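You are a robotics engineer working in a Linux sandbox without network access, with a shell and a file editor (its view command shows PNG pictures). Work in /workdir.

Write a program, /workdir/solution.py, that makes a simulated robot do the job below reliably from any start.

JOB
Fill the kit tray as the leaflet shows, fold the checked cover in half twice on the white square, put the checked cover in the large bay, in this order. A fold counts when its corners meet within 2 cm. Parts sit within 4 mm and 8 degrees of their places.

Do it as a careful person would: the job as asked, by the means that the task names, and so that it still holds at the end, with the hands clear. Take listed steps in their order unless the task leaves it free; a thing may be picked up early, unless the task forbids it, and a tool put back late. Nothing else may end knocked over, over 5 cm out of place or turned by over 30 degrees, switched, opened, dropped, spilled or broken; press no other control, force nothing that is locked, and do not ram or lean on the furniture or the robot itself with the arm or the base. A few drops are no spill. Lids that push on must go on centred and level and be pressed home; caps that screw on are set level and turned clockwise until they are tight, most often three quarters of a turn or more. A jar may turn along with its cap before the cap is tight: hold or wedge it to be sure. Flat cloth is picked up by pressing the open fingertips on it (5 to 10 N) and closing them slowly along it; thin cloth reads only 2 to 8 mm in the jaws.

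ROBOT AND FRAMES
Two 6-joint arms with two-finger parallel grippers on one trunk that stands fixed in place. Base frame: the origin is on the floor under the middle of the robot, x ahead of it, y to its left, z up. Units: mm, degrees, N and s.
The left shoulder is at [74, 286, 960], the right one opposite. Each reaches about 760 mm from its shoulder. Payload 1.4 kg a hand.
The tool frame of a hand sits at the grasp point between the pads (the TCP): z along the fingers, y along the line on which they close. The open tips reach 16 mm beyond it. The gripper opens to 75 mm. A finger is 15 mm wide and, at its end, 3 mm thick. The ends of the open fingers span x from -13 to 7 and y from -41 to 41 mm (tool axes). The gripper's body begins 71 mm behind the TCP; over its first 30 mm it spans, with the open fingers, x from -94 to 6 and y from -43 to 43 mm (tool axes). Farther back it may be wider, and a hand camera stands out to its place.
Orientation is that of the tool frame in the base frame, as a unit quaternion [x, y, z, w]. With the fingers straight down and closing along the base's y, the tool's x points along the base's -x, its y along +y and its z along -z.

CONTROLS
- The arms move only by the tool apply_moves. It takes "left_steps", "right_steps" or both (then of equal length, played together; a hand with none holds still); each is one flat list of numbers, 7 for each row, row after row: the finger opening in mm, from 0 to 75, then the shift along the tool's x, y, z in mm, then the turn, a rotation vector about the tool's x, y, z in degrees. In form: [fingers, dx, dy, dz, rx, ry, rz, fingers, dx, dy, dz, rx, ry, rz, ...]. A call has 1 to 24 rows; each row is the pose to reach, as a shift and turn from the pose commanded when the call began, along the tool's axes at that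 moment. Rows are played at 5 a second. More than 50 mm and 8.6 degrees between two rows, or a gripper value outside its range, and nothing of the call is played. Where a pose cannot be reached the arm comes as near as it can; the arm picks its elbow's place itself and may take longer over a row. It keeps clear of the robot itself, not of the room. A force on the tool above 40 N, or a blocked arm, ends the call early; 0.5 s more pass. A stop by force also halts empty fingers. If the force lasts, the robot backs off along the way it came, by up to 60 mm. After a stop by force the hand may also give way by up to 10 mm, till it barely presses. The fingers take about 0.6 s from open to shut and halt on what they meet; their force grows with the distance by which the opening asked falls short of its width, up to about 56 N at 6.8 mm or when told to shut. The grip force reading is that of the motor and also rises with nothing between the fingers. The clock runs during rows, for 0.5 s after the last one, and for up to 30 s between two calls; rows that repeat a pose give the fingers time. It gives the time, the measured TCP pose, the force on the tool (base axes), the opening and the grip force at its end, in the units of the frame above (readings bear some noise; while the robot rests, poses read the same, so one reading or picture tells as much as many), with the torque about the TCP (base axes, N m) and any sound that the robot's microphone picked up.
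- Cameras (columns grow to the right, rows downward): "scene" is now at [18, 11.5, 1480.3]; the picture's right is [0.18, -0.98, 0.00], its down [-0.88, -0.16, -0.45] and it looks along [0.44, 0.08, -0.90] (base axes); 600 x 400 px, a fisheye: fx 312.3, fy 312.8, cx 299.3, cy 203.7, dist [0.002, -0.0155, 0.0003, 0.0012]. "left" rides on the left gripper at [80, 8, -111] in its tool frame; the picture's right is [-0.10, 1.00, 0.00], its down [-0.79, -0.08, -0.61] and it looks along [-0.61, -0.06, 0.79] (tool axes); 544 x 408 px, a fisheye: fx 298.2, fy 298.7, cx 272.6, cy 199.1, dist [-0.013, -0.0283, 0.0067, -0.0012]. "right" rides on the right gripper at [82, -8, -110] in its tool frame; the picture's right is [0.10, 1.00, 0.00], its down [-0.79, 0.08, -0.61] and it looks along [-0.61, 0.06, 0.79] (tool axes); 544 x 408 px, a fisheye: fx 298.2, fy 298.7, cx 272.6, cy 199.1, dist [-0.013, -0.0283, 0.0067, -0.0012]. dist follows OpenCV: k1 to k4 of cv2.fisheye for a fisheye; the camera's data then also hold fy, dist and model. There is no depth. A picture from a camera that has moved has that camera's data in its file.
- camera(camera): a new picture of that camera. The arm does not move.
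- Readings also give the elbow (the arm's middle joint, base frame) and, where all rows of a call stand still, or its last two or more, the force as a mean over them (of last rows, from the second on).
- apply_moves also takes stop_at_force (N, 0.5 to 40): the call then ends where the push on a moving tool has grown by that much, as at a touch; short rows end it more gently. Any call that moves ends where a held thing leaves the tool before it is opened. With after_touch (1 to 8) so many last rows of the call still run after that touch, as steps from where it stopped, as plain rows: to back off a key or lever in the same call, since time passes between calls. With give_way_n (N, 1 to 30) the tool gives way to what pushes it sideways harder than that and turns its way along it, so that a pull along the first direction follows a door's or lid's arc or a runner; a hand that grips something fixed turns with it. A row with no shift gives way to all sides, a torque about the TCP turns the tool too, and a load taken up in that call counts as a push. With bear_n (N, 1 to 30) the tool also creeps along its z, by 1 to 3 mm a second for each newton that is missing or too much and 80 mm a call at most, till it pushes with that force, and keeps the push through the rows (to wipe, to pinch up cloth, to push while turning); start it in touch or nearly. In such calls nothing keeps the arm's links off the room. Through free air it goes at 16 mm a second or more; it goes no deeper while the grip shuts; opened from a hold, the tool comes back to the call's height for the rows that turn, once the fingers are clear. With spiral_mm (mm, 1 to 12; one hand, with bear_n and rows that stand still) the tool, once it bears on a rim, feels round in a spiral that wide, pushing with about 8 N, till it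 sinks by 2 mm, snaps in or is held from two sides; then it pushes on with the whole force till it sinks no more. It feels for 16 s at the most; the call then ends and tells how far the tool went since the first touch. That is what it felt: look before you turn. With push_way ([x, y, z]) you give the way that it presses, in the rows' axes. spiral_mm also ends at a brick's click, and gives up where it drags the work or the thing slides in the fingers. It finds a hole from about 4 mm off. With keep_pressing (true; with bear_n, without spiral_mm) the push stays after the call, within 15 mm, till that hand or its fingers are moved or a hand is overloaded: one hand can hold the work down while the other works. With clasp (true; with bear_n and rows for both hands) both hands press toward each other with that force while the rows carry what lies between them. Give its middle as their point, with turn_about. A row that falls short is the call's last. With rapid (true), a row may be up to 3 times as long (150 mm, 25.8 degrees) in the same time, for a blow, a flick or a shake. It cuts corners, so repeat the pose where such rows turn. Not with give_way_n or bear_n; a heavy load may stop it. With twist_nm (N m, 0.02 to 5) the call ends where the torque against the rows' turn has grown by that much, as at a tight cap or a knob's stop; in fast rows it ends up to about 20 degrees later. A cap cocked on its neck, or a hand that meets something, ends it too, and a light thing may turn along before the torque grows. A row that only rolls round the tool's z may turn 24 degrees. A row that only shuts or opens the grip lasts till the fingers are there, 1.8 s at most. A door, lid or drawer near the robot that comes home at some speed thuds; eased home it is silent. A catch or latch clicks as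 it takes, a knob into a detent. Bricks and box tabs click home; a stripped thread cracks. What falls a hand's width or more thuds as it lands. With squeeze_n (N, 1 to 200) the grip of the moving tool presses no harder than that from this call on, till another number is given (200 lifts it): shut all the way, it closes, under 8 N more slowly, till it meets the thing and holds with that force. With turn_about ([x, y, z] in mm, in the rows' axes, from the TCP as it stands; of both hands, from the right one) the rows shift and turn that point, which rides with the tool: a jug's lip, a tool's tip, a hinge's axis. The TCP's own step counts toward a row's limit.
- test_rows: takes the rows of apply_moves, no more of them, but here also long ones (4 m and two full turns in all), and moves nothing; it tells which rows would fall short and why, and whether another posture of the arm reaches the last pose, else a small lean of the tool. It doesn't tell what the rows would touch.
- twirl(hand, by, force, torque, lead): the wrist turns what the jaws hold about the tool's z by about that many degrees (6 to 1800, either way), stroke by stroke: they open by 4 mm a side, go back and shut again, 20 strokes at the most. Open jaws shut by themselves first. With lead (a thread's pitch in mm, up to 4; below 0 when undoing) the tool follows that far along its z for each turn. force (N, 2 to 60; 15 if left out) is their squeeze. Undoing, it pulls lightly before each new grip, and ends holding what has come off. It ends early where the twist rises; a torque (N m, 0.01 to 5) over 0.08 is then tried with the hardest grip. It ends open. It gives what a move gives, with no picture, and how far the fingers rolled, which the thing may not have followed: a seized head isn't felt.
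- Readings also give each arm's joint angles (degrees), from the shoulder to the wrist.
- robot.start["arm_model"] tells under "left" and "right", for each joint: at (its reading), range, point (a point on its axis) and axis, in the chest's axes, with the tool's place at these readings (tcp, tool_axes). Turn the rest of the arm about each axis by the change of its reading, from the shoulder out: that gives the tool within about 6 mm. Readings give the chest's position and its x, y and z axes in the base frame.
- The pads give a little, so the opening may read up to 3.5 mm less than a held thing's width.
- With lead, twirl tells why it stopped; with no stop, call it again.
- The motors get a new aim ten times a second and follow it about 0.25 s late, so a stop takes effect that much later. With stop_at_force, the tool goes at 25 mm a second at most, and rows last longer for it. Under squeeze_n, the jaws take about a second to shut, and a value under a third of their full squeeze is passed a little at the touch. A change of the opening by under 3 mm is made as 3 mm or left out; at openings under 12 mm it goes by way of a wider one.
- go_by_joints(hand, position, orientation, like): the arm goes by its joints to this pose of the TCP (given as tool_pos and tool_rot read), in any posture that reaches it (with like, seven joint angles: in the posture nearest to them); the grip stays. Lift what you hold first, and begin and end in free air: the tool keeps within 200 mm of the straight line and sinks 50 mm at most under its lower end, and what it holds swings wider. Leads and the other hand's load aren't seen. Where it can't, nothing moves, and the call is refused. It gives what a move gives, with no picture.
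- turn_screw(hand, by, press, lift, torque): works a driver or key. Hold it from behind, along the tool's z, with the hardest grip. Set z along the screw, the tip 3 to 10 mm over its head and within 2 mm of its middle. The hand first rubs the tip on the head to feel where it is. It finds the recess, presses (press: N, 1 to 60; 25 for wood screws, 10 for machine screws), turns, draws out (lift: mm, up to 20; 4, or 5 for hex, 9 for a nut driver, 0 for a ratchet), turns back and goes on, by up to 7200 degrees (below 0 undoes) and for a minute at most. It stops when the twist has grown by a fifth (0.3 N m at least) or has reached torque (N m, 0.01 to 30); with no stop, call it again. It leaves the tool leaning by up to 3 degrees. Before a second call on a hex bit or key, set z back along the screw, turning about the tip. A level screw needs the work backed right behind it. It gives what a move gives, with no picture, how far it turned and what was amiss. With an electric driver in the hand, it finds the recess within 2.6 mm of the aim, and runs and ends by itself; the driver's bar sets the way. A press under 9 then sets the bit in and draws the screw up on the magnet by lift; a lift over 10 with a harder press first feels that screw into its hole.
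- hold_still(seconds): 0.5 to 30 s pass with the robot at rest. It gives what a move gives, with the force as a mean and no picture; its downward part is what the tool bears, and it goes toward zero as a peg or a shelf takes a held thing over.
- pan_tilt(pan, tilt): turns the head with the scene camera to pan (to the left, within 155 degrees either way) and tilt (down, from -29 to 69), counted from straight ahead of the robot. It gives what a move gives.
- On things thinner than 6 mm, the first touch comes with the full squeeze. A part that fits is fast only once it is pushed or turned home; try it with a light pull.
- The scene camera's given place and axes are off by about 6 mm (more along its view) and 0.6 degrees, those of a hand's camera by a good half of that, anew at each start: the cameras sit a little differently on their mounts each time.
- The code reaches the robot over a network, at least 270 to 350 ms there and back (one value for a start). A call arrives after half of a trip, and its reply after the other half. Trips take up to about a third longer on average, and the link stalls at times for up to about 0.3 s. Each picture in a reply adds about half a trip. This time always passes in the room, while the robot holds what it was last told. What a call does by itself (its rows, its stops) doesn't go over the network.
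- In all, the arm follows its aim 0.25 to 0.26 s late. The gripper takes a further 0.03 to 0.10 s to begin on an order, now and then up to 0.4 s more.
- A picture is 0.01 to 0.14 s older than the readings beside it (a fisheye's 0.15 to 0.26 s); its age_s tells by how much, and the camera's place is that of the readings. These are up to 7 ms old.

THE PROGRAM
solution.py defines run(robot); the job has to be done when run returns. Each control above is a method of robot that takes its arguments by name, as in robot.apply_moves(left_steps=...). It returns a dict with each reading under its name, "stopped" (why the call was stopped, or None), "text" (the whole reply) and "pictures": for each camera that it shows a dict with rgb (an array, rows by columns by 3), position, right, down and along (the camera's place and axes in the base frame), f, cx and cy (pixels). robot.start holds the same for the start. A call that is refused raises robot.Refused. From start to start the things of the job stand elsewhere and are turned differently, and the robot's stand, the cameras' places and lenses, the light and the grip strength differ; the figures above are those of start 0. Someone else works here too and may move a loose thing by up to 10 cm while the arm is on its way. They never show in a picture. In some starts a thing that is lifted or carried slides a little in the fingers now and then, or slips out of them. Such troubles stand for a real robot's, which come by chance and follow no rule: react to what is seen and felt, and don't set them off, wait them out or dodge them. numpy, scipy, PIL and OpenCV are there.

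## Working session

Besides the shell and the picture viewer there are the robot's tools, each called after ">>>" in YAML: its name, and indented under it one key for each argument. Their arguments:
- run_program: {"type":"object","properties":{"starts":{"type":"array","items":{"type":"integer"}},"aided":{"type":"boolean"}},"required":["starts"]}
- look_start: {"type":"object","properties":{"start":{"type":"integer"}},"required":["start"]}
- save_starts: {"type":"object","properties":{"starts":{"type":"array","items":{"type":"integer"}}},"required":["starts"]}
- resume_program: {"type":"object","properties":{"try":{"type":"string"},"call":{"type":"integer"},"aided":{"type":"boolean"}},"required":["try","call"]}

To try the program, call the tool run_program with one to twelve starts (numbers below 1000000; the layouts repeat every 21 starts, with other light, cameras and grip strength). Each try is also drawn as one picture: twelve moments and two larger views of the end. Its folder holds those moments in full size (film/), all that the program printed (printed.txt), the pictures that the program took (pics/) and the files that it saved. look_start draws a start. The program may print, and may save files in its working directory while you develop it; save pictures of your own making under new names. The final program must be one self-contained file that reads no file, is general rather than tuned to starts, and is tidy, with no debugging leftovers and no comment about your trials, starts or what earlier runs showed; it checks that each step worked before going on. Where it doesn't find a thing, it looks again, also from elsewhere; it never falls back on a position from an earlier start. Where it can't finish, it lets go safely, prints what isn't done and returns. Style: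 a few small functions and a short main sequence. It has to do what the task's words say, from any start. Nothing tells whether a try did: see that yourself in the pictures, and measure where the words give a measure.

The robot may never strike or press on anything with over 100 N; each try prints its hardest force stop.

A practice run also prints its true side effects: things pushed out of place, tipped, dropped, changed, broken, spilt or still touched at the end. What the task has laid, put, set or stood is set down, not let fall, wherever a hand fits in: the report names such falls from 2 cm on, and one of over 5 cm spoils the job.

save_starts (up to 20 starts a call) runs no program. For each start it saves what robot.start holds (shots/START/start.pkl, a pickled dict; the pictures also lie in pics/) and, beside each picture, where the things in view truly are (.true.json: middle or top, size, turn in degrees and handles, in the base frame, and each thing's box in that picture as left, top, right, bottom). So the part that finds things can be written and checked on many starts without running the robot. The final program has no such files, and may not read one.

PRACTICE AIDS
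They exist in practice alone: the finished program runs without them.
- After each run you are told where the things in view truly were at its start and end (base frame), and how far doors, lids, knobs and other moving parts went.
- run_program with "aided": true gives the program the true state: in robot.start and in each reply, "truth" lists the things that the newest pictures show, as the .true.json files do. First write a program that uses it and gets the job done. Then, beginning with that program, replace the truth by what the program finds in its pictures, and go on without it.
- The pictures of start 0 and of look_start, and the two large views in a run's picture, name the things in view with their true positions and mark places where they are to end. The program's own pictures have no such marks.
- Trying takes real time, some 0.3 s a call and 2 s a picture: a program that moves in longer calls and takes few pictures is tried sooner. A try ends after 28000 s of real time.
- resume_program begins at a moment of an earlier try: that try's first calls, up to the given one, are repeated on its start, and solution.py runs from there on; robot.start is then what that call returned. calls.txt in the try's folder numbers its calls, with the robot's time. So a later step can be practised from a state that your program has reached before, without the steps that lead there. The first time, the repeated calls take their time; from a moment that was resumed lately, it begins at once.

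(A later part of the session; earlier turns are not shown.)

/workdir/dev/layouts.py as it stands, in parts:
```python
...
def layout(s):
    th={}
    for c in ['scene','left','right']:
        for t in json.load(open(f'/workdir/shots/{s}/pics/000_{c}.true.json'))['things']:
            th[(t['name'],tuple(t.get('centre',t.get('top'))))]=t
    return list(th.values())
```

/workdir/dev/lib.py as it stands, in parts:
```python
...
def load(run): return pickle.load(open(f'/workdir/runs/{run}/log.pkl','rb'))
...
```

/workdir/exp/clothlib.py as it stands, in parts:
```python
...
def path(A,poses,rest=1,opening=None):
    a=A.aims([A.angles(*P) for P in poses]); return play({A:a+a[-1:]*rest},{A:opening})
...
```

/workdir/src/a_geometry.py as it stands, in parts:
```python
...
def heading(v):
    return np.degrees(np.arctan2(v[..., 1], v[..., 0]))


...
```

```bash
cd /workdir; cat src/b_vision.py src/c_cover.py src/d_bench.py src/f_calibrate.py
```

```text
# ---------------------------------------------------------------- pictures

class View:
    """A fisheye picture and the pose (p, r) of its camera. red and blue are logs of their ratio to green."""

    def __init__(self, picture):
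        self.rgb = np.asarray(picture['rgb'], np.float32)
        self.p = np.array(picture['position'], float)
        self.r = Rotation.from_matrix(np.array([picture[k] for k in ('right', 'down', 'along')]).T).as_matrix()
        self.focal = np.array([picture['f'], picture['fy']])
        self.centre = np.array([picture['cx'], picture['cy']])
        self.dist = np.array(picture['dist'])
        self.soft = cv2.GaussianBlur(self.rgb, (0, 0), 0.7)
        red, green, blue = np.moveaxis(np.log(self.soft + 6), 2, 0)
        self.red, self.blue, self.light = red - green, blue - green, self.soft.max(2)

    def stretch(self, angle):
        s, k = angle * angle, self.dist
        return 1 + s * (k[0] + s * (k[1] + s * (k[2] + s * k[3])))

    def pixels(self, points):
        """Where points in the camera's own axes show."""
        off = np.hypot(points[..., 0], points[..., 1]) + 1e-9
        angle = np.minimum(np.arctan2(off, points[..., 2]), 1.4)
        return points[..., :2] * (angle * self.stretch(angle) / off)[..., None] * self.focal + self.centre

    def own(self, points):
        return (np.asarray(points, float) - self.p) @ self.r

    def project(self, points):
        return self.pixels(self.own(points))

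    def rays(self, pixels):
        m = (np.asarray(pixels, float) - self.centre) / self.focal
        angle = off = norm(m) + 1e-9
        for _ in range(6):
            angle = off / self.stretch(angle)
        return np.concatenate([m * (np.sin(angle) / off)[..., None], np.cos(angle)[..., None]], -1) @ self.r.T

    def on_level(self, pixels, height):
        rays = self.rays(pixels)
        return self.p + rays * ((TABLE + height - self.p[2]) / rays[..., 2])[..., None]


def sample(image, pixels):
    """The image at the pixels; zero outside it."""
    flat = pixels.astype(np.float32).reshape(-1, pixels.shape[-2], 2)
    return cv2.remap(image, flat, None, cv2.INTER_LINEAR).reshape(pixels.shape[:-1] + image.shape[2:])


def blur(image, sigma):
    return cv2.GaussianBlur(image.astype(np.float32), (0, 0), sigma)


def disc(radius):
    return cv2.getStructuringElement(cv2.MORPH_ELLIPSE, (2 * radius + 1, 2 * radius + 1))


def grow(mask, radius):
    return cv2.dilate(mask.astype(np.uint8), disc(radius)) > 0


def shrink(mask, radius):
    return cv2.erode(mask.astype(np.uint8), disc(radius)) > 0


def dark(view):
    """The robot's own dark grey, and the black corners of the picture."""
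    rgb = blur(view.rgb, 1.2)
    top = rgb.max(2)
    return grow(shrink(((top - rgb.min(2) < 0.25 * top) & (top < 135)) | (top < 35), 1), 1)


def wood(view):
    return (view.red + view.blue < 0.08) & (view.red - view.blue > 0.33) & (view.red > 0) & (view.light > 50)


def table_red(view):
    return (view.red + view.blue > 0.1) & (view.red > 0.22) & (view.blue < 0.05)


def white(view):
    return (view.soft.min(2) > 0.7 * view.light) & (view.light > 115)


def teal(view):
    return (view.red < -0.28) & (abs(view.blue) < 0.3) & (view.light > 40)


# An outline is an array of samples: a point, a point farther along the edge and a point on its darker side.

def straight(a, b, outward, spacing=6.0):
    a, b = np.array(a, float), np.array(b, float)
    n = max(2, int(norm(b - a) / spacing))
    points = a + (b - a) * ((np.arange(n) + 0.5) / n)[:, None]
    return np.stack([points, points + 0.2 * unit(b - a), points + 0.2 * np.array(outward)], 1)


def circle(centre, radius, outward=1, n=36):
    a = np.arange(n) * 2 * np.pi / n
    spokes = np.stack([np.cos(a), np.sin(a), 0 * a], 1)
    points = np.array(centre) + radius * spokes
    return np.stack([points, points + 0.2 * np.cross(UP, spokes), points + 0.2 * outward * spokes], 1)


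def edge_points(view, shade, outline, span, usable):
    """For each sample, the sharpest fall of shade within span pixels across it: place, normal, whether found."""
    seen = view.pixels(outline)
    start, along = seen[:, 0], unit(seen[:, 1] - seen[:, 0])
    across = along[:, ::-1] * [-1, 1]
    across *= np.sign((across * (seen[:, 2] - start)).sum(1))[:, None]
    steps = np.arange(-span - 1, span + 1.01, 0.5)
    spots = start[:, None] + across[:, None] * steps[:, None]
    profile = sum(sample(shade, spots + k * along[:, None]) for k in (-1, 0, 1)) / 3
    fall = profile[:, :-2] - profile[:, 2:]
    best, rows = fall[:, 1:-1].argmax(1) + 1, np.arange(len(fall))
    before, peak, after = fall[rows, best - 1], fall[rows, best], fall[rows, best + 1]
    offset = steps[best + 1] + 0.25 * (before - after) / np.minimum(before - 2 * peak + after, -1e-6)
    visible = sample(usable, start[None])[0] > 0.99
    return start + across * offset[:, None], across, visible & (peak >= np.maximum(before, after)) & (peak > 0.02), visible


def fit_outline(view, shade, model, spread, spans, usable):
    """Fit the numbers of model, zero to within spread, to the edges. Gives them and each sample's fit and sight."""
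    x = np.zeros(len(spread))
    usable = usable.astype(np.float32)
    for span in spans:
        targets, across, found, visible = edge_points(view, shade, model(x), span, usable)

        def misses(y):
            return ((view.pixels(model(y)[:, 0]) - targets) * across).sum(1)
        slopes = np.stack([(misses(x + 0.01 * e) - misses(x)) / 0.01 for e in np.eye(len(x))], 1)
        for _ in range(4):
            miss = misses(x)
            weights = found / (1 + (miss / (0.25 * span)) ** 2) / span ** 2
            prior = 1 / np.array(spread, float) ** 2
            x = x - np.linalg.solve(slopes.T @ (slopes * weights[:, None]) + np.diag(prior),
                                    slopes.T @ (weights * miss) + prior * x)
    return x, found & (abs(misses(x)) < 0.8), visible


def brightness(view):
    light = view.soft[..., 1] ** 1.5
    return light / (1.5 * blur(light, 12) + 10)


# ---------------------------------------------------------------- the tray

TRAY_HALF = np.array([100.0, 163.0])
WALL_TOP, CUP_TOP, PEG_TOP, FLOOR = 26.0, 19.0, 36.0, 5.0
WALLS = [((-98, -161), (-98, 161)), ((98, -161), (98, 161)), ((-98, -161), (98, -161)), ((-98, 161), (98, 161)),
         ((-98, 31), (98, 31))]
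CUPS = [((0, 66), 13.8), ((-64, 66), 27.1), ((-64, 128), 24.95)]
PEGS = [(64, 128), (64, 66), (0, 128)]


def tray_outline(half=2.0):
    """Both edges of the light tops of the walls and cups, about the tray's middle on the table."""
    parts = []
    for a, b in WALLS:
        a, b = np.array([*a, WALL_TOP]), np.array([*b, WALL_TOP])
        along = unit(b - a)
        for side in (np.cross(UP, along), -np.cross(UP, along)):
            parts.append(straight(a + 4 * along + half * side, b - 4 * along + half * side, side))
    for centre, radius in CUPS:
        parts += [circle([*centre, CUP_TOP], radius + s * half, s) for s in (1, -1)]
    return np.concatenate(parts)


TRAY_EDGES, TRAY_RIDGES = tray_outline(), tray_outline(0.0)[::3, 0]


def fit_tray(view, p, r, spans, usable):
    """Refine the tray's pose (p, r) in the camera's axes. Also gives the share and count of the edges that fit."""
    def model(x):
        return TRAY_EDGES @ (r @ turn(x[3:])).T + p + x[:3]
    x, good, visible = fit_outline(view, brightness(view), model, [30] * 3 + [8] * 3, spans, usable)
    return p + x[:3], r @ turn(x[3:]), good.sum() / max(visible.sum(), 1), good.sum()


def ridges(view, width):
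    light = np.log(view.soft[..., 1] + 10)
    return np.minimum(cv2.morphologyEx(light, cv2.MORPH_TOPHAT, disc(width)), 0.2) * wood(view)


def search_tray(view, p, r, usable):
    """The tray's pose in a hand camera's axes, where the camera may point some degrees off."""
    ridge = blur(ridges(view, 5) * usable, 2.5)
    grid = np.arange(-9, 9.1, 0.75)
    guesses = []
    for roll in np.arange(-7.5, 7.6, 1.5):
        spins = turn([(a, b, roll) for a in grid for b in grid])
        scores = sample(ridge, view.pixels((TRAY_RIDGES @ r.T + p) @ spins.transpose(0, 2, 1))).sum(1)
        guesses += [(scores[i], spins[i]) for i in np.argsort(-scores)[:1]]
    guesses.sort(key=lambda guess: -guess[0])
    fits = [fit_tray(view, spin @ p, spin @ r, (6, 5, 4, 3, 2, 2), usable) for _, spin in guesses[:3]]
    return max(fits, key=lambda fit: fit[3])


# ---------------------------------------------------------------- the table as the head sees it

SQUARE_HALF = 182.0
LEAFLET = np.array([[-96.0, -210, 0], [-96, 210, 0], [58, 210, 265], [58, -210, 265]])


def placed(points, place):
    """Points of a thing that stands on the table at place = (x, y, yaw)."""
    return points @ about(2, place[2]).T + at(place)


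def rectangle(half_x, half_y, height=0.0):
    return np.array([[-half_x, -half_y, height], [-half_x, half_y, height], [half_x, half_y, height],
                     [half_x, -half_y, height]])


def border(corners, spacing=6.0):
    """The outline of a flat, light polygon."""
    middle = corners.mean(0)
    return np.concatenate([straight(a, b, unit((a + b) / 2 - middle), spacing)
                           for a, b in zip(corners, np.roll(corners, -1, 0))])


def scan(view, terms, low, high, steps):
    """The place (x, y, yaw) from low to high at which the terms (image, points) add up highest, and that sum."""
    low, high, steps = (np.array(a, float) for a in (low, high, steps))
    for _ in range(2):
        xs, ys, yaws = (np.arange(a, b + 1e-6, step) for a, b, step in zip(low, high, steps))
        spots = np.stack(np.meshgrid(xs, ys, [TABLE], indexing='ij'), -1).reshape(-1, 1, 3)
        scores = np.array([sum(sample(image, view.project(spots + points @ about(2, yaw).T)).mean(1)
                               for image, points in terms) for yaw in yaws])
        i, j = np.unravel_index(scores.argmax(), scores.shape)
        best = np.array([*spots[j, 0, :2], yaws[i]])
        reach = steps * (high > low)
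        low, high, steps = best - reach, best + reach, steps / 4
    return best, scores.max()


def scan_shape(view, inside, outside, corners, low, high, steps):
    """Find a polygon that has one thing just inside its border and another just outside."""
    rim = border(corners, 45)
    out = 70 * (rim[:, 2] - rim[:, 0])
    return scan(view, [(blur(inside, 1.5), rim[:, 0] - out), (blur(outside, 1.5), rim[:, 0] + out)], low, high, steps)


def scan_tray(view):
    return scan_shape(view, wood(view), ~wood(view), rectangle(*TRAY_HALF, 20), (180, -480, -24), (640, 160, 24),
                      (12, 12, 6))


def scan_table(view):
    """The places of the tray, the white square and the leaflet's stand."""
    tray, sure = scan_tray(view)
    square, surer = scan_shape(view, white(view) + 0.6 * grow(teal(view), 2), table_red(view),
                               rectangle(SQUARE_HALF, SQUARE_HALF), (250, -100, -6), (620, 500, 6), (12, 12, 6))
    if min(sure, surer) < 1.2:
        raise Trouble('the tray or the white square is not in sight')
    leaflet, _ = scan_shape(view, white(view), ~white(view), LEAFLET, (square[0] + 200, -250, -6),
                            (square[0] + 500, 500, 6), (12, 12, 6))
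    return tray, square, leaflet


def level_head(view, tray, square):
    """Correct the head camera's pose by the tray's and the square's edges. Gives the correction and both places."""
    edges = border(rectangle(SQUARE_HALF, SQUARE_HALF))

    def model(x):
        points = np.concatenate([placed(TRAY_EDGES[::2], tray + x[6:9]), placed(edges, square + x[9:])])
        return (points - view.p - x[:3]) @ turn(x[3:6]) @ view.r
    usable = ~grow(teal(view), 4) & ~grow(dark(view), 2)
    x, _, _ = fit_outline(view, brightness(view), model, [6, 6, 9, .6, .6, .6] + [10, 10, 2] * 2,
                          (3, 2, 2, 1.5, 1.5), usable)
    return x[:6], tray + x[6:9], square + x[9:]


# ---------------------------------------------------------------- the gripper in its own camera

def finger_outline(width):
    tip, knee, root = np.array([[6.7, 2.8, 14.4], [7.0, 7.4, -12.8], [7.0, 20.3, -44.0]])
    inner, heel, back = np.array([[6.7, 0.0, 14.4], [-7.0, 0.1, 14.7], [-45.0, 0.8, -37.0]])
    edges = [(tip, knee, (0, -1, 0), 2.5), (knee, root, (0, -1, 0), 2.2), (inner, heel, (0, 1, 0), 2.5),
             (heel, back, (0, 1, 0), 3.5), (inner, tip, (-1, 0, -1), 0.7)]
    one = np.concatenate([straight(0.9 * a + 0.1 * b, 0.1 * a + 0.9 * b, side, step) for a, b, side, step in edges])
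    one = one + [0, width / 2, 0]
    return np.concatenate([one, one * [1, -1, 1]])


def fit_mount(view, p, r, width):
    """Where the camera, given as (p, r) in the tool's axes, really sits, by the fingers' outline in its picture."""
    edges = finger_outline(width)
    shade = view.light / 150
    grid = np.arange(-12, 12.1, 1.5)
    shifts = np.stack(np.meshgrid(grid, grid, grid), -1).reshape(-1, 1, 3)
    soft, inward = blur(shade, 1.2), 6 * (edges[:, 2] - edges[:, 0])
    contrast = sum(s * sample(soft, view.pixels((edges[:, 0] - s * inward - p - shifts) @ r)) for s in (1, -1))
    p = p + shifts[np.minimum(contrast, 0.4).mean(1).argmax(), 0]
    x, good, _ = fit_outline(view, shade, lambda x: (edges - p - x[:3]) @ turn(x[3:]) @ r, [3] * 3 + [0.2] * 3,
                             (3, 2, 2, 2), np.ones(shade.shape))
    return p + x[:3], good.mean()


# ---------------------------------------------------------------- finding the cover

def from_above(view, image, middle, half, step, height=2.0):
    """The image as it would show straight from above on a level round middle, and the places of its pixels."""
    offsets = np.arange(-half, half + 0.1, step)
    grid = at(middle, height) + np.stack(np.meshgrid(offsets, offsets, [0], indexing='ij'), -1)[:, :, 0]
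    return sample(image.astype(np.float32), view.project(grid)), grid


class Cover:
    """The cover as it lies near middle: its outline, four corners (anticlockwise), sides and how well it fills them."""

    def __init__(self, view, middle):
        shade, grid = from_above(view, -view.red * (abs(view.blue) < 0.35), middle, 400, 1.5)
        mask = shrink(grow(shade > 0.19, 16), 16)
        contours = cv2.findContours(mask.astype(np.uint8), cv2.RETR_EXTERNAL, cv2.CHAIN_APPROX_NONE)[0]
        if not contours or max(map(cv2.contourArea, contours)) < 3000:
            raise Trouble('the cover is not in sight')
        columns, rows = max(contours, key=cv2.contourArea)[:, 0].T
        self.outline = grid[rows, columns] - 2 * UP
        flat = self.outline[:, :2].astype(np.float32)
        box = np.array([at(xy) for xy in cv2.boxPoints(cv2.minAreaRect(flat))])
        self.middle = box.mean(0)
        box = np.array(sorted(box, key=lambda corner: heading(corner - self.middle)))
        self.sides = np.sort(norm(box[:2] - box[1:3]))
        self.filled = cv2.contourArea(flat) / self.sides.prod()
        self.corners = np.array([self.corner(box[k], box[k - 1], box[k - 3]) for k in range(4)])

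    def corner(self, near, before, after):
        """Where the edges meet that run from near the one point toward the other two."""
        axes = unit(np.array([before, after]) - near)
        own = (self.outline - near) @ axes.T
        lines = []
        for along, across in (own.T, own.T[::-1]):
            edge = (along > across + 10) & (along < 75) & (across < 35)
            lines.append(np.polyfit(along[edge], across[edge], 1) if edge.sum() > 8 else (0, 0))
        (a, b), (c, d) = lines
        return near + np.linalg.solve([[-a, 1], [1, -c]], [b, d]) @ axes

    def crossing(self, point, way):
        """Where a line from a point within the cover leaves it."""
        offsets = self.outline - point
        edge = (abs(offsets @ np.cross(UP, way)) < 12) & (offsets @ way > 0)
        return point + way * np.median(offsets[edge] @ way)


# ---------------------------------------------------------------- keeping clear

@lru_cache
def hand_balls(opening):
    """Balls (x, y, z, radius) that cover the fingers, the gripper's body and its camera, in the tool's axes."""
    levels, back, thick = np.array([[-62, -44, -37, -13, 15.5], [-94, -94, -46, -28, -8], [20.3, 20.3, 17, 7.4, 2.8]])
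    balls = [(x, side * (opening / 2 + t), z, 0) for z in (15.5, 11, 6, 0, -6, -13, -21, -29, -37, -44, -62)
             for x in np.linspace(np.interp(z, levels, back), 7, 4) for t in (0, np.interp(z, levels, thick))
             for side in (1, -1)]
    balls += [(x, y, z, 10) for x in (-84, -60, -30, -4) for y in (-33, 0, 33) for z in (-68, -95)]
    balls += [(x, 0, -130, 14) for x in (15, 38, 61)]
    return np.array(balls + [(-44, 0, -125, 42), (-44, 0, -166, 40), (92, 0, -123, 23)], float)


def gap_between(a, b):
    return (cdist(a[:, :3], b[:, :3]) - a[:, 3:] - b[:, 3]).min()


class Bench:
    """What stands on the table: places (x, y, yaw) of the fixtures, and the parts by name."""

    def __init__(self, robot):
        self.robot, self.head_error = robot, np.zeros(6)
        self.tray = self.square = self.leaflet = None
        self.parts, self.arms = {}, []

    def look(self):
        """The head's view of the table, with the arms out of its way."""
        for arm in self.arms:
            arm.park()
        view = View(self.robot.camera(camera='scene')['pictures']['scene'])
        view.p, view.r = view.p + self.head_error[:3], turn(self.head_error[3:]) @ view.r
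        return view

    def posts(self, but):
        """Upright obstacles as rows (x, y of one end, x, y of the other, radius, height)."""
        shapes = [(a, b, 2, WALL_TOP) for a, b in WALLS] + [(c, c, radius + 2, CUP_TOP) for c, radius in CUPS]
        shapes += [(c, c, 5, PEG_TOP) for c in PEGS]
        posts = [(*placed(np.array([*a, 0]), self.tray)[:2], *placed(np.array([*b, 0]), self.tray)[:2], *size)
                 for a, b, *size in shapes]
        return np.array(posts + [part.post() for name, part in self.parts.items() if name != but], float)

    def clearance(self, balls, but=None):
        """The least room that the balls leave to the table and all on it but one part."""
        points, radii = balls[:, :3] - TABLE * UP, balls[:, 3]
        room = points[:, 2]
        if self.tray is not None:
            posts = self.posts(but)
            offset, span = points[:, None, :2] - posts[:, :2], posts[:, 2:4] - posts[:, :2]
            share = np.clip((offset * span).sum(2) / ((span * span).sum(1) + 1e-9), 0, 1)
            beside, above = norm(offset - share[..., None] * span) - posts[:, 4], points[:, 2:] - posts[:, 5]
            gaps = np.where((beside > 0) & (above > 0), np.hypot(beside, above), np.maximum(beside, above))
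            own = (balls[:, :3] - at(self.leaflet)) @ about(2, self.leaflet[2])
            front = (own - LEAFLET[0]) @ unit(np.cross(LEAFLET[3] - LEAFLET[0], [0, 1, 0]))
            stand = np.max([front, abs(own[:, 1]) - LEAFLET[1, 1], own[:, 2] - LEAFLET[2, 2]], 0)
            room = np.min([room, gaps.min(1), stand - 8], 0)
        return (room - radii).min()


# ---------------------------------------------------------------- calibration

def lookouts(arm, tray, count=9):
    """Joint angles, as unlike as can be, from which the hand's camera sees the tray from a safe height."""
    dice = np.random.default_rng(0)
    options = []
    for _ in range(1500):
        r = facing(dice.uniform(-120, 120), dice.uniform(-10, 35)) @ about(0, dice.uniform(-12, 12))
        camera = placed(np.array([0, 50, 20]), tray) - r @ [-0.45, 0, 0.89] * dice.uniform(200, 380)
        p = camera - r @ arm.mount[0]
        farthest = tray[0] + (200 if p[1] < tray[1] - 80 else 110)
        if 875 < p[2] < 1050 and 270 < p[0] < farthest and camera[0] > 220 and camera[2] > 905:
            options.append(arm.angles(p, r))
    options = np.array([q for q in options if in_range(q, 12)])
    scaled = options * [2.5, 1, 1, 0.7, 0.7, 0.4]
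    chosen = [norm(scaled - scaled.mean(0)).argmin()]
    while len(chosen) < count:
        chosen.append(norm(scaled[:, None] - scaled[chosen]).min(1).argmax())
    route = [chosen.pop(0)]
    while chosen:
        route.append(chosen.pop(norm(options[chosen] - options[route[-1]]).argmin()))
    return options[route]


def fit_errors(arm, sights, tray):
    """Set the arm's errors so that its camera sees the tray where it did. Gives the misses, in mm."""
    def misses(errors):
        arm.errors = errors
        rows = []
        for q, (p, r) in sights:
            camera, axes = arm.camera_pose(q)
            rows.append([*camera + axes @ p - at(tray), *5 * turn_of(axes @ r @ about(2, -tray[2]))])
        return np.array(rows)
    fit = least_squares(lambda e: np.concatenate([misses(e).ravel() / 0.7, (e - USUAL_ERRORS) / ERROR_SPREAD]),
                        arm.errors, loss='soft_l1', x_scale=ERROR_SPREAD, ftol=1e-4)
    return norm(misses(fit.x))


def unhidden(view):
    usable = ~grow(dark(view), 3)
    usable[:3] = usable[-3:] = usable[:, :3] = usable[:, -3:] = False
    return usable


def calibrate(arm, tray):
    """Learn the arm's errors and its camera's mount from several looks at the tray. True if they agree."""
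    sights, shots = [], []
    for q in lookouts(arm, tray):
        arm.travel(q, rest=3)
        view = arm.look()
        shots.append(view.rgb)
        p, r, share, count = search_tray(view, view.own(at(tray)), view.r.T @ about(2, tray[2]), unhidden(view))
        if share > 0.6 and count > 200:
            sights.append((arm.q, (p, r)))
            fit_errors(arm, sights, tray)
    view.light = blur(np.percentile(shots, 75, axis=0).max(2), 0.7)
    mount, share = fit_mount(view, *arm.mount, 75.0)
    if len(sights) < 6 or share < 0.6:
        return False
    arm.mount = mount, arm.mount[1]
    return np.sort(fit_errors(arm, sights, tray))[-2] < 3.5
```

```bash
cd /workdir; cat src/h_cloth.py exp/common.py exp/cloth5.py exp/g6.py dev/x.sh dev/build.sh dev/show.py dev/lib.py; python3 dev/show.py 044_start1,047_start1 'l:2*,s:2done,r:3*,s:3*' 5
```

```text
# ---------------------------------------------------------------- handling the cover

def tip_pose(spot, r):
    """The tool's pose, turned by r, at which the lowest part of the shut fingertips is at spot."""
    return spot - np.clip(-40 * r[..., 2:, 0], -7, 7) * r[..., 0] - 15.5 * r[..., 2], r


def holds(arm, spots, ridges, tilts):
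    """Ways to pinch up a ridge at the first spot and take it through the others: cost, poses and joint angles.

    The hand leans outward no more than the arm's reach needs, at the first spot with its jaws level."""
    skew, tilt, flip = np.array(list(product(range(-36, 49, 12), tilts, (0, 180)))).T[..., None, None]
    spots, leans = np.array(spots)[:, None], np.arange(0, 53, 4)
    yaw = np.array(ridges)[:, None] + flip + skew
    way = np.where(np.arange(len(spots))[:, None] > 0, heading(spots - arm.base), yaw)
    p, r = tip_pose(spots, about(2, way) @ about(1, -leans) @ about(2, -way) @ facing(yaw, tilt))
    qs = arm.angles(p + 4 * UP, r)
    usable = in_range(qs, 4) & (r[..., 2, 2] < -0.62)
    found = []
    for k in np.flatnonzero(usable.any(2).all(1)):
        least = k, np.arange(len(spots)), usable[k].argmax(1)
        slant = np.degrees(np.arccos(np.clip(-r[least][:, 2, 2], -1, 1)))
        if abs(np.diff(qs[least], axis=0)).max() < 120:
            found.append(((skew[k].item() / 15) ** 2 + (slant[0] / 25) ** 2 + (slant.max() / 30) ** 2,
                          list(zip(p[least], r[least])), qs[least]))
    return found


def plan_holds(spots, ridges, tilts, dearest=np.inf):
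    """The cheapest holds that keep the arms clear of all and of each other: their cost and poses; or None."""
    options = {arm: holds(arm, spots[arm], ridges, tilts[arm.side]) for arm in spots}

    @lru_cache(None)
    def balls(arm, k):
        qs = options[arm][k][2]
        return all(arm.reaches(q) and arm.room(q, 40.0) > 1 for q in qs[::-1]) and [arm.balls(q) for q in qs]
    choices = product(*([(arm, k) for k in range(len(options[arm]))] for arm in spots))
    for cost, choice in sorted(((sum(options[arm][k][0] for arm, k in c), c) for c in choices), key=lambda c: c[0]):
        if cost < dearest and all(balls(*hold) for hold in choice):
            if len(choice) == 1 or all(gap_between(a, b) > 22 for a, b in zip(balls(*choice[0]), balls(*choice[1]))):
                return cost, {arm: options[arm][k][1] for arm, k in choice}
    return None


def carry(poses, step, rest=2, openings=None):
    """Take the hands, in step with each other, in straight lines to their poses."""
    count = max(len(arm.line(*pose, step)) for arm, pose in poses.items())
    aims = {arm: arm.aims([arm.angles(*x) for x in arm.line(*pose, count=count)]) for arm, pose in poses.items()}
    return play({arm: rows + rows[-1:] * rest for arm, rows in aims.items()}, openings or {})


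def holding(arms):
    return all(arm.width > 0.8 for arm in arms)


def pinch(poses, opening=40.0, force=7.0):
    """Press the open fingertips on the cloth and shut them slowly. True if every hand has cloth in it."""
    hovers = [(arm, arm.angles(p + 50 * UP, r)) for arm, (p, r) in poses.items()]
    for arm, q in hovers[::-1]:
        arm.travel(q, opening=opening)
    carry({arm: (p + 12 * UP, r) for arm, (p, r) in poses.items()}, 15)
    aims = {}
    for arm, (p, r) in poses.items():
        arm.settle(p + 6 * UP, r, 1.5, 2)
        path = [arm.angles(p + height * UP, r) for height in (3, 1, 0)]
        rows = arm.aims(path)
        aims[arm] = rows + [rows[-1] + share * strain(path[-1], -force * UP) for share in (0.5, 1, 1)]
    play(aims, {})
    for _ in range(4):
        closing = {arm: np.maximum(0, min(arm.width, opening) - 4 * np.arange(1, 13)) for arm in aims}
        if not play({arm: rows[-1:] * 12 for arm, rows in aims.items()}, closing)['stopped']:
            break
    return holding(poses)


def let_go(arms):
    """Open the fingers by and by and draw them up out of the cloth."""
    poses = {arm: arm.pose() for arm in arms}
    play({arm: arm.aims([arm.angles(p + height * UP, r) for height in (0, 0, 1, 5, 20, 45, 85, 85)])
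          for arm, (p, r) in poses.items()}, {arm: [arm.width + gap for gap in (4, 10, 18, 22)] for arm in arms})


def laying(grip, end, way, length, over=0.0):
    """The spots by which cloth that hangs so long from grip is carried over things and laid down, trailing, to end."""
    top, start = (length + 18) * UP, end - 1.27 * length * way
    lift = [grip + top + over * UP] + [start + top + over * UP] * (over > 0)
    return [grip, *lift, start + top, (start + end) / 2 + 0.52 * top, end + 5 * UP]


def lay(plan):
    """Pinch the cover at the plan's first poses and take it through the others. False if the grip did not hold."""
    grip, lifted, *passing, last = [dict(zip(plan, poses)) for poses in zip(*plan.values())]
    held = pinch(grip)
    if held:
        carry({arm: (p + 30 * UP, r) for arm, (p, r) in grip.items()}, 10)
        held = holding(plan)
    if held:
        carry(lifted, 13, rest=3)
        for poses in passing[:-1]:
            carry(poses, 25, rest=5)
        carry(passing[-1], 12, rest=0)
        carry(last, 12)
        held = holding(plan)
    else:
        carry({arm: (p + 5 * UP, r) for arm, (p, r) in grip.items()}, 10)
    let_go(plan)
    return held


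def cheapest(plans):
    return min((plan for plan in plans if plan), key=lambda plan: plan[0], default=None)


def overhang(bench, middle, way, half):
    """How far a rectangle that lies at middle, turned toward way, stands out over the white square."""
    corners = placed(rectangle(*half), (*middle[:2], heading(way)))
    return max(0.0, abs((corners - at(bench.square))[:, :2]).max() - SQUARE_HALF)


def plan_second_fold(bench, far, near):
    """Holds by which the strip is taken up across its middle, from far to near, and laid down double."""
    left, right = bench.arms
    ridge, plans = unit(far - near), []
    for sense, ahead, back in product((1, -1), (70, 40), (0, 40)):
        way = sense * np.cross(UP, ridge)
        shift = way * ahead - ridge * back
        grips = {left: far - 14 * ridge - 17 * way, right: near + 19 * ridge - 17 * way}
        plan = not overhang(bench, (far + near) / 2 + shift - 70 * way, way, (85, 85)) and plan_holds(
            {arm: laying(grip, grip + shift, way, 165) for arm, grip in grips.items()}, [heading(ridge)] * 5,
            dict(left=(-24,), right=(30, 40)), min((plan[0] for plan in plans), default=np.inf))
        if plan:
            plans.append((plan[0] + 0.01 * norm(shift), plan[1], way))
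    return cheapest(plans)


def plan_first_fold(bench, cover):
    """Holds by which the cover is taken up across its middle and laid down double, well placed for the next fold."""
    left, right = bench.arms
    a, b, c, d = max((np.roll(cover.corners, k, 0) for k in range(4)), key=lambda k: (k[1] - k[0])[0])
    ahead = unit(b - a + c - d)
    ridge, middle = np.cross(UP, ahead), cover.corners.mean(0) + ahead
    grips = {arm: cover.crossing(middle, side * ridge) - 14 * side * ridge for arm, side in ((left, 1), (right, -1))}
    span, plans = norm(grips[left] - grips[right]), []
    for yaw, shift in product((40, 25, 10), (-80, -40, 0, 40)):
        out, along, _ = about(2, yaw).T
        middle = at(bench.square) + [shift, -18, 0]
        over = overhang(bench, middle, out, (72, 150))
        ends = {left: middle - 68 * out + span / 2 * along, right: middle - 68 * out - span / 2 * along}
        plan = over < 45 and plan_holds({arm: laying(grips[arm], ends[arm], -out, 150) for arm in ends},
                                        [heading(ridge)] * 2 + [yaw + 90] * 3, dict(left=(0, -15), right=(0,)))
        later = plan and plan_second_fold(bench, middle + 75 * out, middle - 68 * out)
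        if later:
            plans.append((plan[0] + later[0] + (over / 20) ** 2, plan[1], out))
    return cheapest(plans)


def crease(cover, out):
    """The far and near end of the line that halves the strip, whose open side lies toward out."""
    a, b = sorted(cover.corners, key=lambda corner: corner @ out)[2:]
    ridge = np.cross(unit(a - b), UP)
    ridge *= np.sign(ridge @ out)
    middle = (a + b) / 2 - 70 * ridge
    return cover.crossing(middle, ridge), cover.crossing(middle, -ridge)


def plan_stowing(bench, cover, loose):
    """A hold by which the folded cover is taken at its loose corners, which lie toward loose, and laid in the bay."""
    corner = max(cover.corners, key=lambda corner: corner @ loose)
    outward = unit(corner - cover.middle)
    bay, plans = placed(np.array([0, -65, FLOOR]), bench.tray), []
    for arm, yaw in product(bench.arms, bench.tray[2] + np.array([45, 135, 225, 315])):
        way = about(2, yaw)[:, 0]
        spots = laying(corner - 34 * outward + 2 * UP, bay + 68 * way + 4 * UP, way, 170, 55)
        plans.append(plan_holds({arm: spots}, [heading(outward) + 90] * 2 + [yaw + 90] * 4, {arm.side: (0, 15)}))
    return cheapest(plans)


import pickle, time
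np.set_printoptions(precision=1,suppress=True,linewidth=200)
LOG=[]
def save(): pickle.dump(LOG,open('log.pkl','wb'))
def shot(robot,cam,**kw):
    r=robot.camera(camera=cam); LOG.append(dict(side=cam,pic=r['pictures'][cam],truth=r.get('truth'),**kw)); return r
def tlist(r,name): return [t for t in r['truth'] if t['name']==name]
def setup(robot,sides=('right','left'),true_frame=False):
    bench=Bench(robot); arms={s:Arm(robot,s,bench) for s in ('left','right')}
    for A in arms.values(): A.reset_aim(); A.park()
    robot.pan_tilt(pan=0,tilt=60); robot.hold_still(seconds=1)
    r=shot(robot,'scene',what='first'); v=View(r['pictures']['scene'])
    tray,square,bench.leaflet=scan_table(v)
    x,bench.tray,bench.square=level_head(v,tray,square)
    bench.head_error=x
    T=np.array([*(np.array(tlist(r,'large bay')[0]['top'][:2])+[0,65]),0])
    LOG.append(dict(what='frame',tray=bench.tray,T=T,fix=x,square=bench.square))
    0 and print('tray',bench.tray-T,'square',bench.square[:2]-tlist(r,'white square')[0]['top'][:2],bench.square[2].round(1))
    if true_frame: bench.tray=T
    for s in sides:
        ok=calibrate(arms[s],bench.tray); arms[s].park(); ok or print(s,ok,arms[s].errors)
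    return bench,arms,r,T,x
class Spy:
    def __init__(s,robot): s.robot=robot; s.start=robot.start; s.Refused=robot.Refused; s.n=0
    def __getattr__(s,name):
        f=getattr(s.robot,name)
        def call(**kw):
            import inspect
            s.n+=1; r=f(**kw); t=r.get('text','')
            if name!='test_rows' and ('reach' in t or (r.get('stopped') and 'held thing' not in r['stopped']) or 'sound' in t):
                print('##',s.n,'>'.join(x.function for x in inspect.stack()[1:6][::-1]),(r.get('stopped') or '')[:90],[l[-110:] for l in t.split('\n') if 'reach' in l or 'sound' in l])
            return r
        return call
def save_state(robot,bench,name,**extra):
    robot.hold_still(seconds=.5)
    S=dict(bench={k:v for k,v in bench.__dict__.items() if k not in('robot','arms')},arms=[{k:v for k,v in A.__dict__.items() if k not in('robot','bench','reply')} for A in bench.arms],extra=extra)
    pickle.dump(S,open(f'state_{name}.pkl','wb')); print('state',name,'at call',robot.n)
def load_state(robot,run,name):
    S=pickle.load(open(f'/workdir/runs/{run}/state_{name}.pkl','rb'))
    bench=Bench(robot); bench.__dict__.update(S['bench'])
    for d in S['arms']:
        A=Arm.__new__(Arm); A.__dict__.update(d); A.robot,A.bench=robot,bench; A.read(robot.start); bench.arms.append(A)
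    if 'T' in S['extra']: SHIFT[0]=(bench.tray-S['extra']['T'])*[1,1,0]
    return bench,S['extra']
def run(robot):
  try:
    robot=Spy(robot)
    bench,arms,r,T,x=setup(robot); L,R=arms['left'],arms['right']
    cover=Cover(bench.look(),bench.square); save_state(robot,bench,'flat',T=T)
    a,b,c,d=max((np.roll(cover.corners,k,0) for k in range(4)),key=lambda k:(k[1]-k[0])[0])
    ahead=unit(b-a+c-d); ridge,middle=np.cross(UP,ahead),cover.corners.mean(0)+ahead
    grips={A:cover.crossing(middle,s*ridge)-14*s*ridge for A,s in((L,1),(R,-1))}; span=norm(grips[L]-grips[R])
    out=np.array([1.,0,0]); m=at(bench.square)+[-45,-10,0]
    plan=plan_holds({A:laying(grips[A],m+[-68,s*span/2,0],-out,150) for A,s in((L,1),(R,-1))},[heading(ridge)]*2+[90]*3,dict(left=(0,),right=(0,)))
    TAG[0]='1'; print(desc(plan),end=''); lay(plan[1])
    cover=Cover(bench.look(),bench.square); k,c=truth(robot,'1done'); B=np.array([-out,np.cross(UP,-out)])
    print('  => 1',((k[0]-k[3])@B.T).round(),((k[1]-k[2])@B.T).round(),cover.sides.round())
    save_state(robot,bench,'strip',T=T)
  finally: save()
VAR=[(dict(step=40,roll=35),dict()),(dict(h=6,roll=35),dict(depth=55)),(dict(h=6,step=40,roll=35,d=80),dict(depth=36)),(dict(mid=44,mid2=44,h=8,roll=35,step=40),dict())]
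def run(robot):
  try:
    a,b=VAR[variant()]; print(a,b)
    robot=Spy(robot); bench,ex=load_state(robot,'022_start1','strip')
    way=fold2(robot,bench,**a); save_state(robot,bench,'folded',way=way); stow(robot,bench,way,**b)
  finally: save()
#!/bin/bash
cd /workdir; cat exp/common.py exp/clothlib.py exp/$1.py > /tmp/m.py; dev/build.sh /tmp/m.py; echo ${2:-0} > /tmp/variant
#!/bin/bash
# usage: build.sh main.py
cd /workdir; cat src/[a-y]_*.py ${1:-src/z_main.py} > solution.py; python3 -m py_compile solution.py && wc -l solution.py
import sys; sys.path.insert(0,'/workdir/dev')
from lib import *
run=sys.argv[1]; want=sys.argv[2].split(',') if len(sys.argv)>2 else None; cols=int(sys.argv[3]) if len(sys.argv)>3 else 4
ims=[]
for rn in run.split(','):
  for l in load(rn):
    if 'pic' not in l: continue
    name=l['side'][0]+':'+str(l.get('what'))
    if want and not any(name==w or (w.endswith('*') and name.startswith(w[:-1])) for w in want): continue
    rgb=l['pic']['rgb']
    if l['side']=='scene':
        v=View(l['pic']); c=[t for t in l['truth'] if t['name']=='checked cover'] if l.get('truth') else []
        u=v.project(np.array(c[0]['centre'] if c else [400,200,740.])).astype(int)
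        im=cv2.copyMakeBorder(rgb,200,200,200,200,0)[u[1]+140:u[1]+260,u[0]+120:u[0]+280,::-1]
    else: im=rgb[::-1,::-1,::-1][48:,32:512]
    im=cv2.resize(np.ascontiguousarray(im),(400,300),interpolation=cv2.INTER_CUBIC); cv2.putText(im,name,(3,14),0,.5,(0,255,255),1); ims.append(im)
sheet(ims,cols)
import glob,pickle,sys,time,json
for _f in sorted(glob.glob('/workdir/src/[a-y]_*.py')): exec(compile(open(_f).read(),_f,'exec'))
np.set_printoptions(precision=2,suppress=True,linewidth=200)
def load(run): return pickle.load(open(f'/workdir/runs/{run}/log.pkl','rb'))
def draw(view,pts,col=(0,255,0),im=None,k=2):
    if im is None: im=cv2.resize(view.rgb.astype(np.uint8)[...,::-1],None,fx=k,fy=k,interpolation=cv2.INTER_CUBIC)
    for u in np.reshape(pts,(-1,2)): cv2.circle(im,tuple(int(round(c)) for c in ((u+.5)*k-.5)*4),3,col,-1,cv2.LINE_AA,2)
    return im
def sheet(ims,cols,fn='/workdir/m.png',flip=False):
    ims=[np.ascontiguousarray(i[::-1,::-1]) if flip else i for i in ims]
    while len(ims)%cols: ims.append(np.zeros_like(ims[0]))
    cv2.imwrite(fn,np.vstack([np.hstack(ims[i:i+cols]) for i in range(0,len(ims),cols)]))
def picture(run,name):
    d=json.load(open(f'/workdir/runs/{run}/pics/{name}.json')); d['rgb']=cv2.imread(f'/workdir/runs/{run}/pics/{name}.png')[...,::-1].copy(); return d
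class FakeRobot:
    def __init__(s): s.start=pickle.load(open('/workdir/shots/0/start.pkl','rb'))
class FakePart:
    def __init__(s,xy,r,h): s.a=(*xy,*xy,r,h)
    def post(s): return s.a
def fake(s,filled=True):
    from layouts import layout
    Ly=layout(s); rb=FakeRobot(); b=Bench(rb)
    b.square=np.array([*[t for t in Ly if t['name']=='white square'][0]['top'][:2],0.]); b.tray=b.square+[-60,-365,0]
    lf=[t for t in Ly if t['name']=='leaflet']; b.leaflet=np.array([*lf[0]['centre'][:2],lf[0]['yaw']+90]) if lf else b.square+[330,-90,0]
    if filled: b.parts={i:FakePart(b.tray[:2]+c,r,h) for i,(c,r,h) in enumerate([((64,128),17,61),((64,66),17,61),((0,66),11.5,63),((0,128),25,45),((-64,66),24,50),((-64,128),22,45)])}
    arms=[Arm(rb,x,b) for x in('left','right')]
    for A in arms: A.errors=A.errors*0
    return b,arms,np.array([t for t in Ly if t['name']=='checked cover'][0]['own_corners']),Ly
```

View /workdir/m.png

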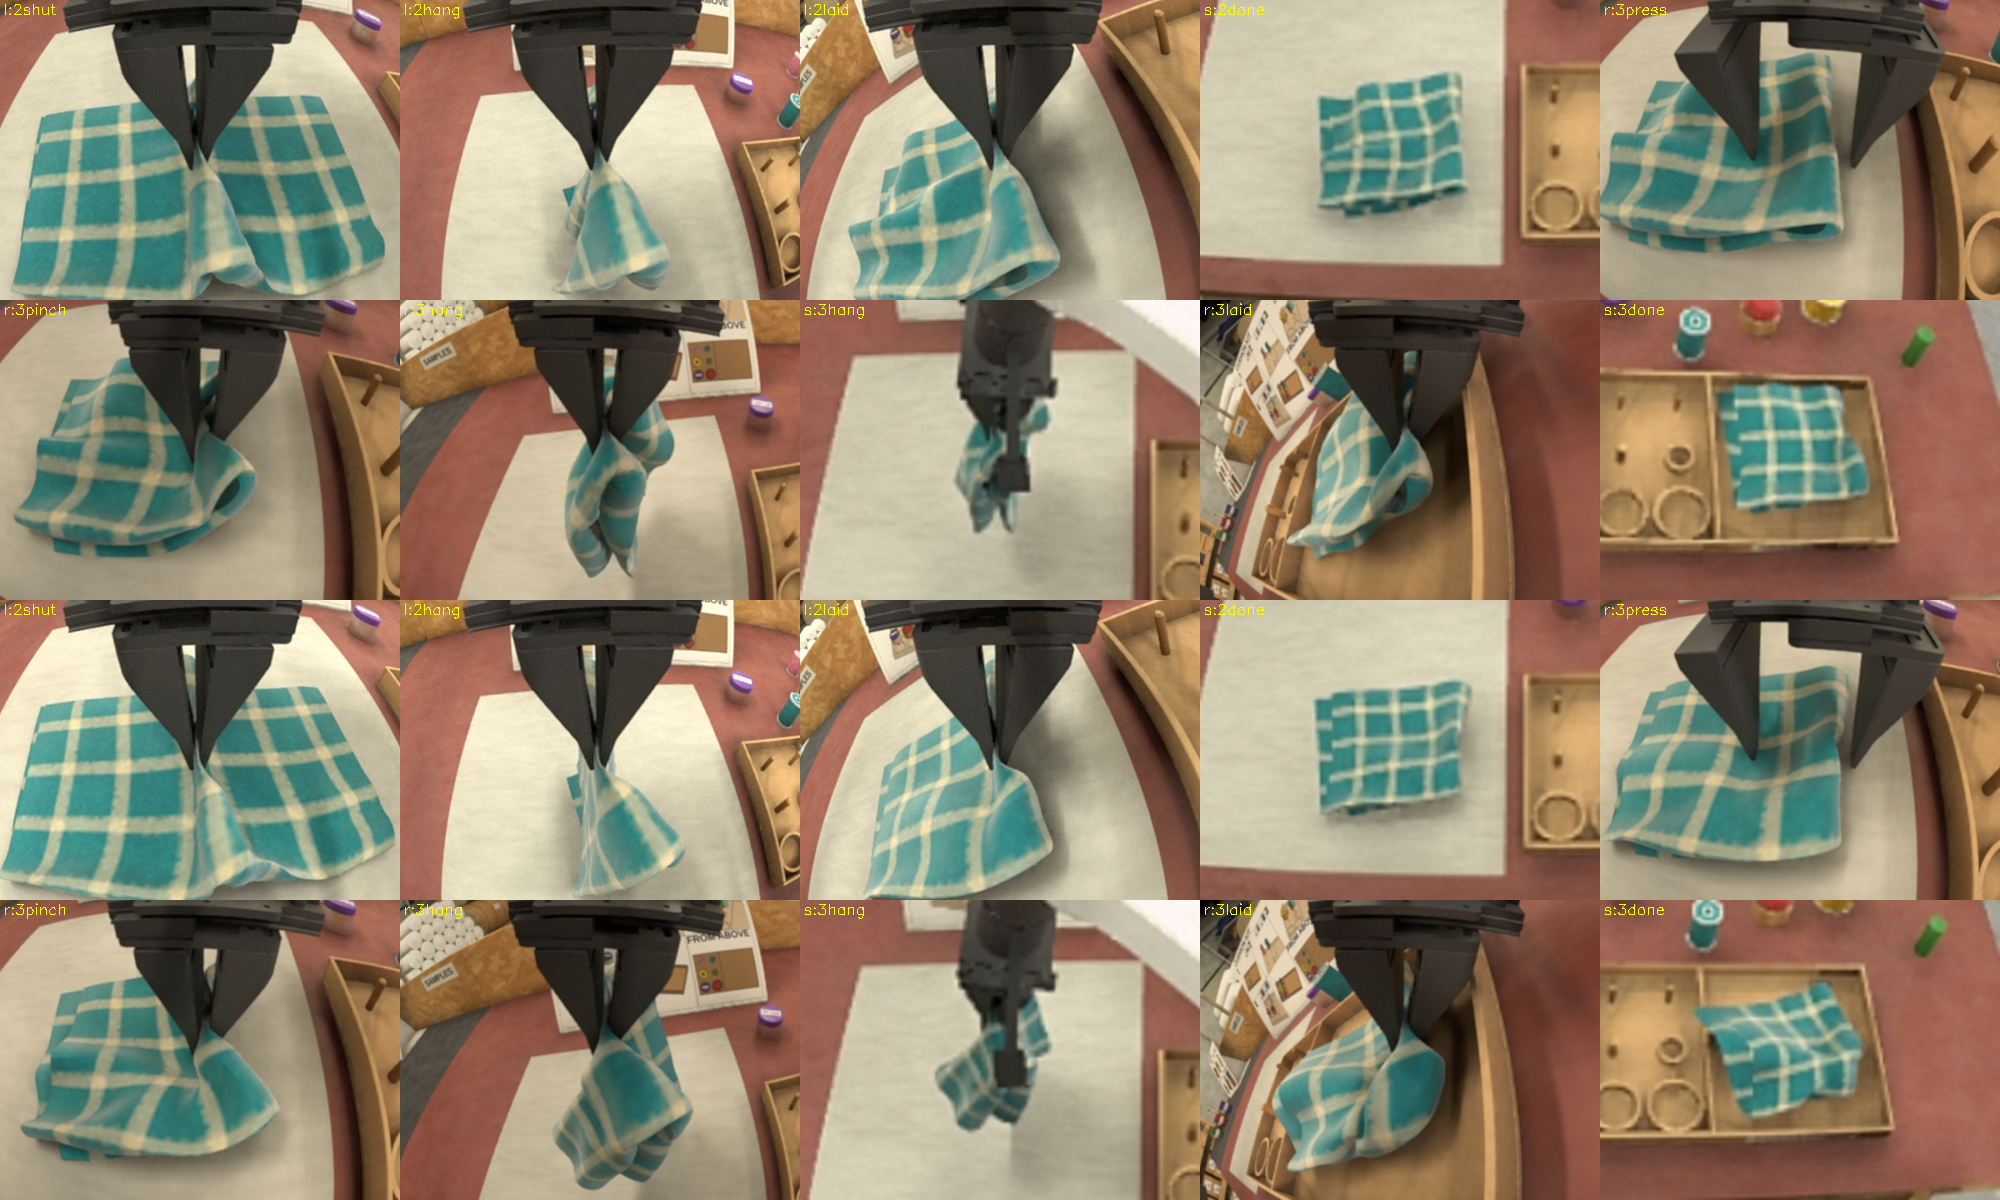

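```bash
cd /workdir; cat > dev/t30.py <<'E'
import sys; sys.path.insert(0,'/workdir/dev')
from lib import *
for rn in ('044_start1','045_start1','046_start1','047_start1'):
    print(rn,end=' ')
    for l in load(rn):
        if l.get('truth') and l['side']=='scene':
            t=[t for t in l['truth'] if t['name']=='large bay']
            print(l['what'],t[0]['top'][:2] if t else None,end=' ')
        if l.get('what')=='3laid': print('\n   laid pose',l['pose'][0].round(),l['width'],end=' ')
    print()
E
python3 dev/t30.py; cat dev/layouts.py; python3 - <<'E'
import sys; sys.path.insert(0,'/workdir/dev')
from lib import *
from layouts import layout
for s in range(20):
    L=layout(s); sq=[t for t in L if t['name']=='white square'][0]['top'][:2]; c=[t for t in L if t['name']=='checked cover'][0]
    k=np.array(c['own_corners']); print(s,sq,(k.mean(0)[:2]-sq).round(),round(heading(k[3]-k[0])),end=' | ')
    for t in L:
        if t['name'] not in('white square','checked cover','leaflet','large bay') and 'centre' in t and abs(t['centre'][2]-765)<15 and t['centre'][1]<sq[1]+200: print(t['name'][:6],(np.array(t['centre'][:2])).astype(int).tolist(),end=' ')
    print()
E
```

```text
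044_start1 before [375.0, -240.0] x [375.0, -240.0] x [375.0, -240.0] 2done [375.0, -240.0] 3hang None 
   laid pose [ 385. -282.  759.] 3.3 x [375.0, -240.0] 3done [374.0, -262.0] 
045_start1 before [375.0, -240.0] x [375.0, -240.0] x [375.0, -240.0] 2done [375.0, -240.0] 3hang None 
   laid pose [ 387. -271.  763.] 7.0 x [375.0, -240.0] 3done [375.0, -241.0] 
046_start1 before [375.0, -240.0] x [375.0, -240.0] x [375.0, -240.0] 2done [375.0, -240.0] 3hang None 
   laid pose [ 383. -288.  765.] 3.0 x [375.0, -240.0] 3done [375.0, -245.0] 
047_start1 before [375.0, -240.0] x [375.0, -240.0] x [375.0, -240.0] 2done [375.0, -240.0] 3hang None 
   laid pose [ 387. -278.  763.] 3.3 x [375.0, -240.0] 3done [375.0, -240.0] 
import json,pickle,numpy as np
def layout(s):
    th={}
    for c in ['scene','left','right']:
        for t in json.load(open(f'/workdir/shots/{s}/pics/000_{c}.true.json'))['things']:
            th[(t['name'],tuple(t.get('centre',t.get('top'))))]=t
    return list(th.values())
0 [435.0, 140.0] [16.  6.] -14 | thread [560, -173] thread [661, -327] braid  [413, -484] needle [553, -472] button [705, -253] pincus [580, -78] kit tr [375, -225] 
1 [435.0, 190.0] [26. 10.] 2 | thread [525, -154] thread [674, -300] braid  [589, -328] needle [514, -433] button [587, -66] pincus [568, -243] kit tr [375, -175] 
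2 [385.0, 290.0] [-28.  32.] -10 | thread [500, -15] thread [560, -70] braid  [584, 31] needle [577, 160] button [470, 76] pincus [583, -137] kit tr [325, -75] 
3 [385.0, 240.0] [12. 49.] 23 | thread [481, -314] thread [351, -341] braid  [497, -222] needle [494, 17] button [566, -44] pincus [588, -196] kit tr [325, -125] 
4 [485.0, 290.0] [23. 20.] 8 | thread [523, -292] thread [686, 64] braid  [451, -308] needle [566, 32] button [634, -149] pincus [674, -22] kit tr [425, -75] 
5 [435.0, 140.0] [14. 50.] 14 | thread [564, -360] thread [559, -236] braid  [644, -432] needle [513, -106] button [588, -77] pincus [765, -247] kit tr [375, -225] 
6 [435.0, 190.0] [-23.  10.] -2 | thread [559, -211] thread [596, -299] braid  [437, -420] needle [599, -129] button [521, -84] pincus [697, -375] kit tr [375, -175] 
7 [385.0, 240.0] [29. 17.] -4 | thread [545, -240] thread [466, -67] braid  [522, -318] needle [520, -160] button [519, 18] pincus [534, -73] kit tr [325, -125] 
8 [385.0, 240.0] [25.  0.] 10 | thread [484, -156] thread [568, -281] braid  [417, -347] needle [513, -307] button [575, -174] pincus [527, -58] kit tr [325, -125] 
9 [435.0, 140.0] [-10.  30.] 4 | thread [698, -395] thread [553, -143] braid  [395, -449] needle [520, -239] button [634, 46] pincus [612, -322] kit tr [375, -225] 
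10 [385.0, 240.0] [-36.  18.] 8 | thread [523, -179] thread [434, -399] braid  [660, -300] needle [541, -315] button [729, -153] pincus [511, -82] kit tr [325, -125] 
11 [335.0, 240.0] [ 9. 48.] 6 | thread [639, -196] thread [519, -168] braid  [403, -370] needle [503, -116] button [443, -10] pincus [660, -106] kit tr [275, -125] 
12 [385.0, 290.0] [-13.  26.] -16 | thread [482, -73] thread [503, -225] braid  [632, -142] needle [544, -22] button [561, 100] pincus [397, -339] kit tr [325, -75] 
13 [385.0, 140.0] [10. 59.] 16 | thread [576, -208] thread [577, -469] braid  [551, -365] needle [566, -61] button [493, -71] pincus [519, -291] kit tr [325, -225] 
14 [385.0, 240.0] [-28.   2.] 2 | thread [512, -164] thread [484, -247] braid  [485, -346] needle [562, 44] button [489, -38] pincus [632, -165] kit tr [325, -125] 
15 [385.0, 240.0] [31. 25.] -12 | thread [575, 6] thread [543, -182] braid  [477, -296] needle [478, -146] button [474, 31] pincus [560, -336] kit tr [325, -125] 
16 [385.0, 190.0] [-19.  21.] 11 | thread [468, -37] thread [509, -231] braid  [520, -125] needle [456, -121] button [607, -194] pincus [562, -27] kit tr [325, -175] 
17 [385.0, 140.0] [-39.   8.] -1 | thread [555, -224] thread [519, -373] braid  [643, -345] needle [512, -314] button [506, -80] pincus [495, -177] kit tr [325, -225] 
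18 [385.0, 190.0] [18. 13.] 17 | thread [492, -81] thread [416, -393] braid  [519, -397] needle [565, -177] button [507, -241] pincus [735, -129] kit tr [325, -175] 
19 [385.0, 240.0] [-4. 22.] -8 | thread [628, -196] thread [565, 48] braid  [464, -373] needle [580, -128] button [483, -49] pincus [494, -145] kit tr [325, -125] 
```

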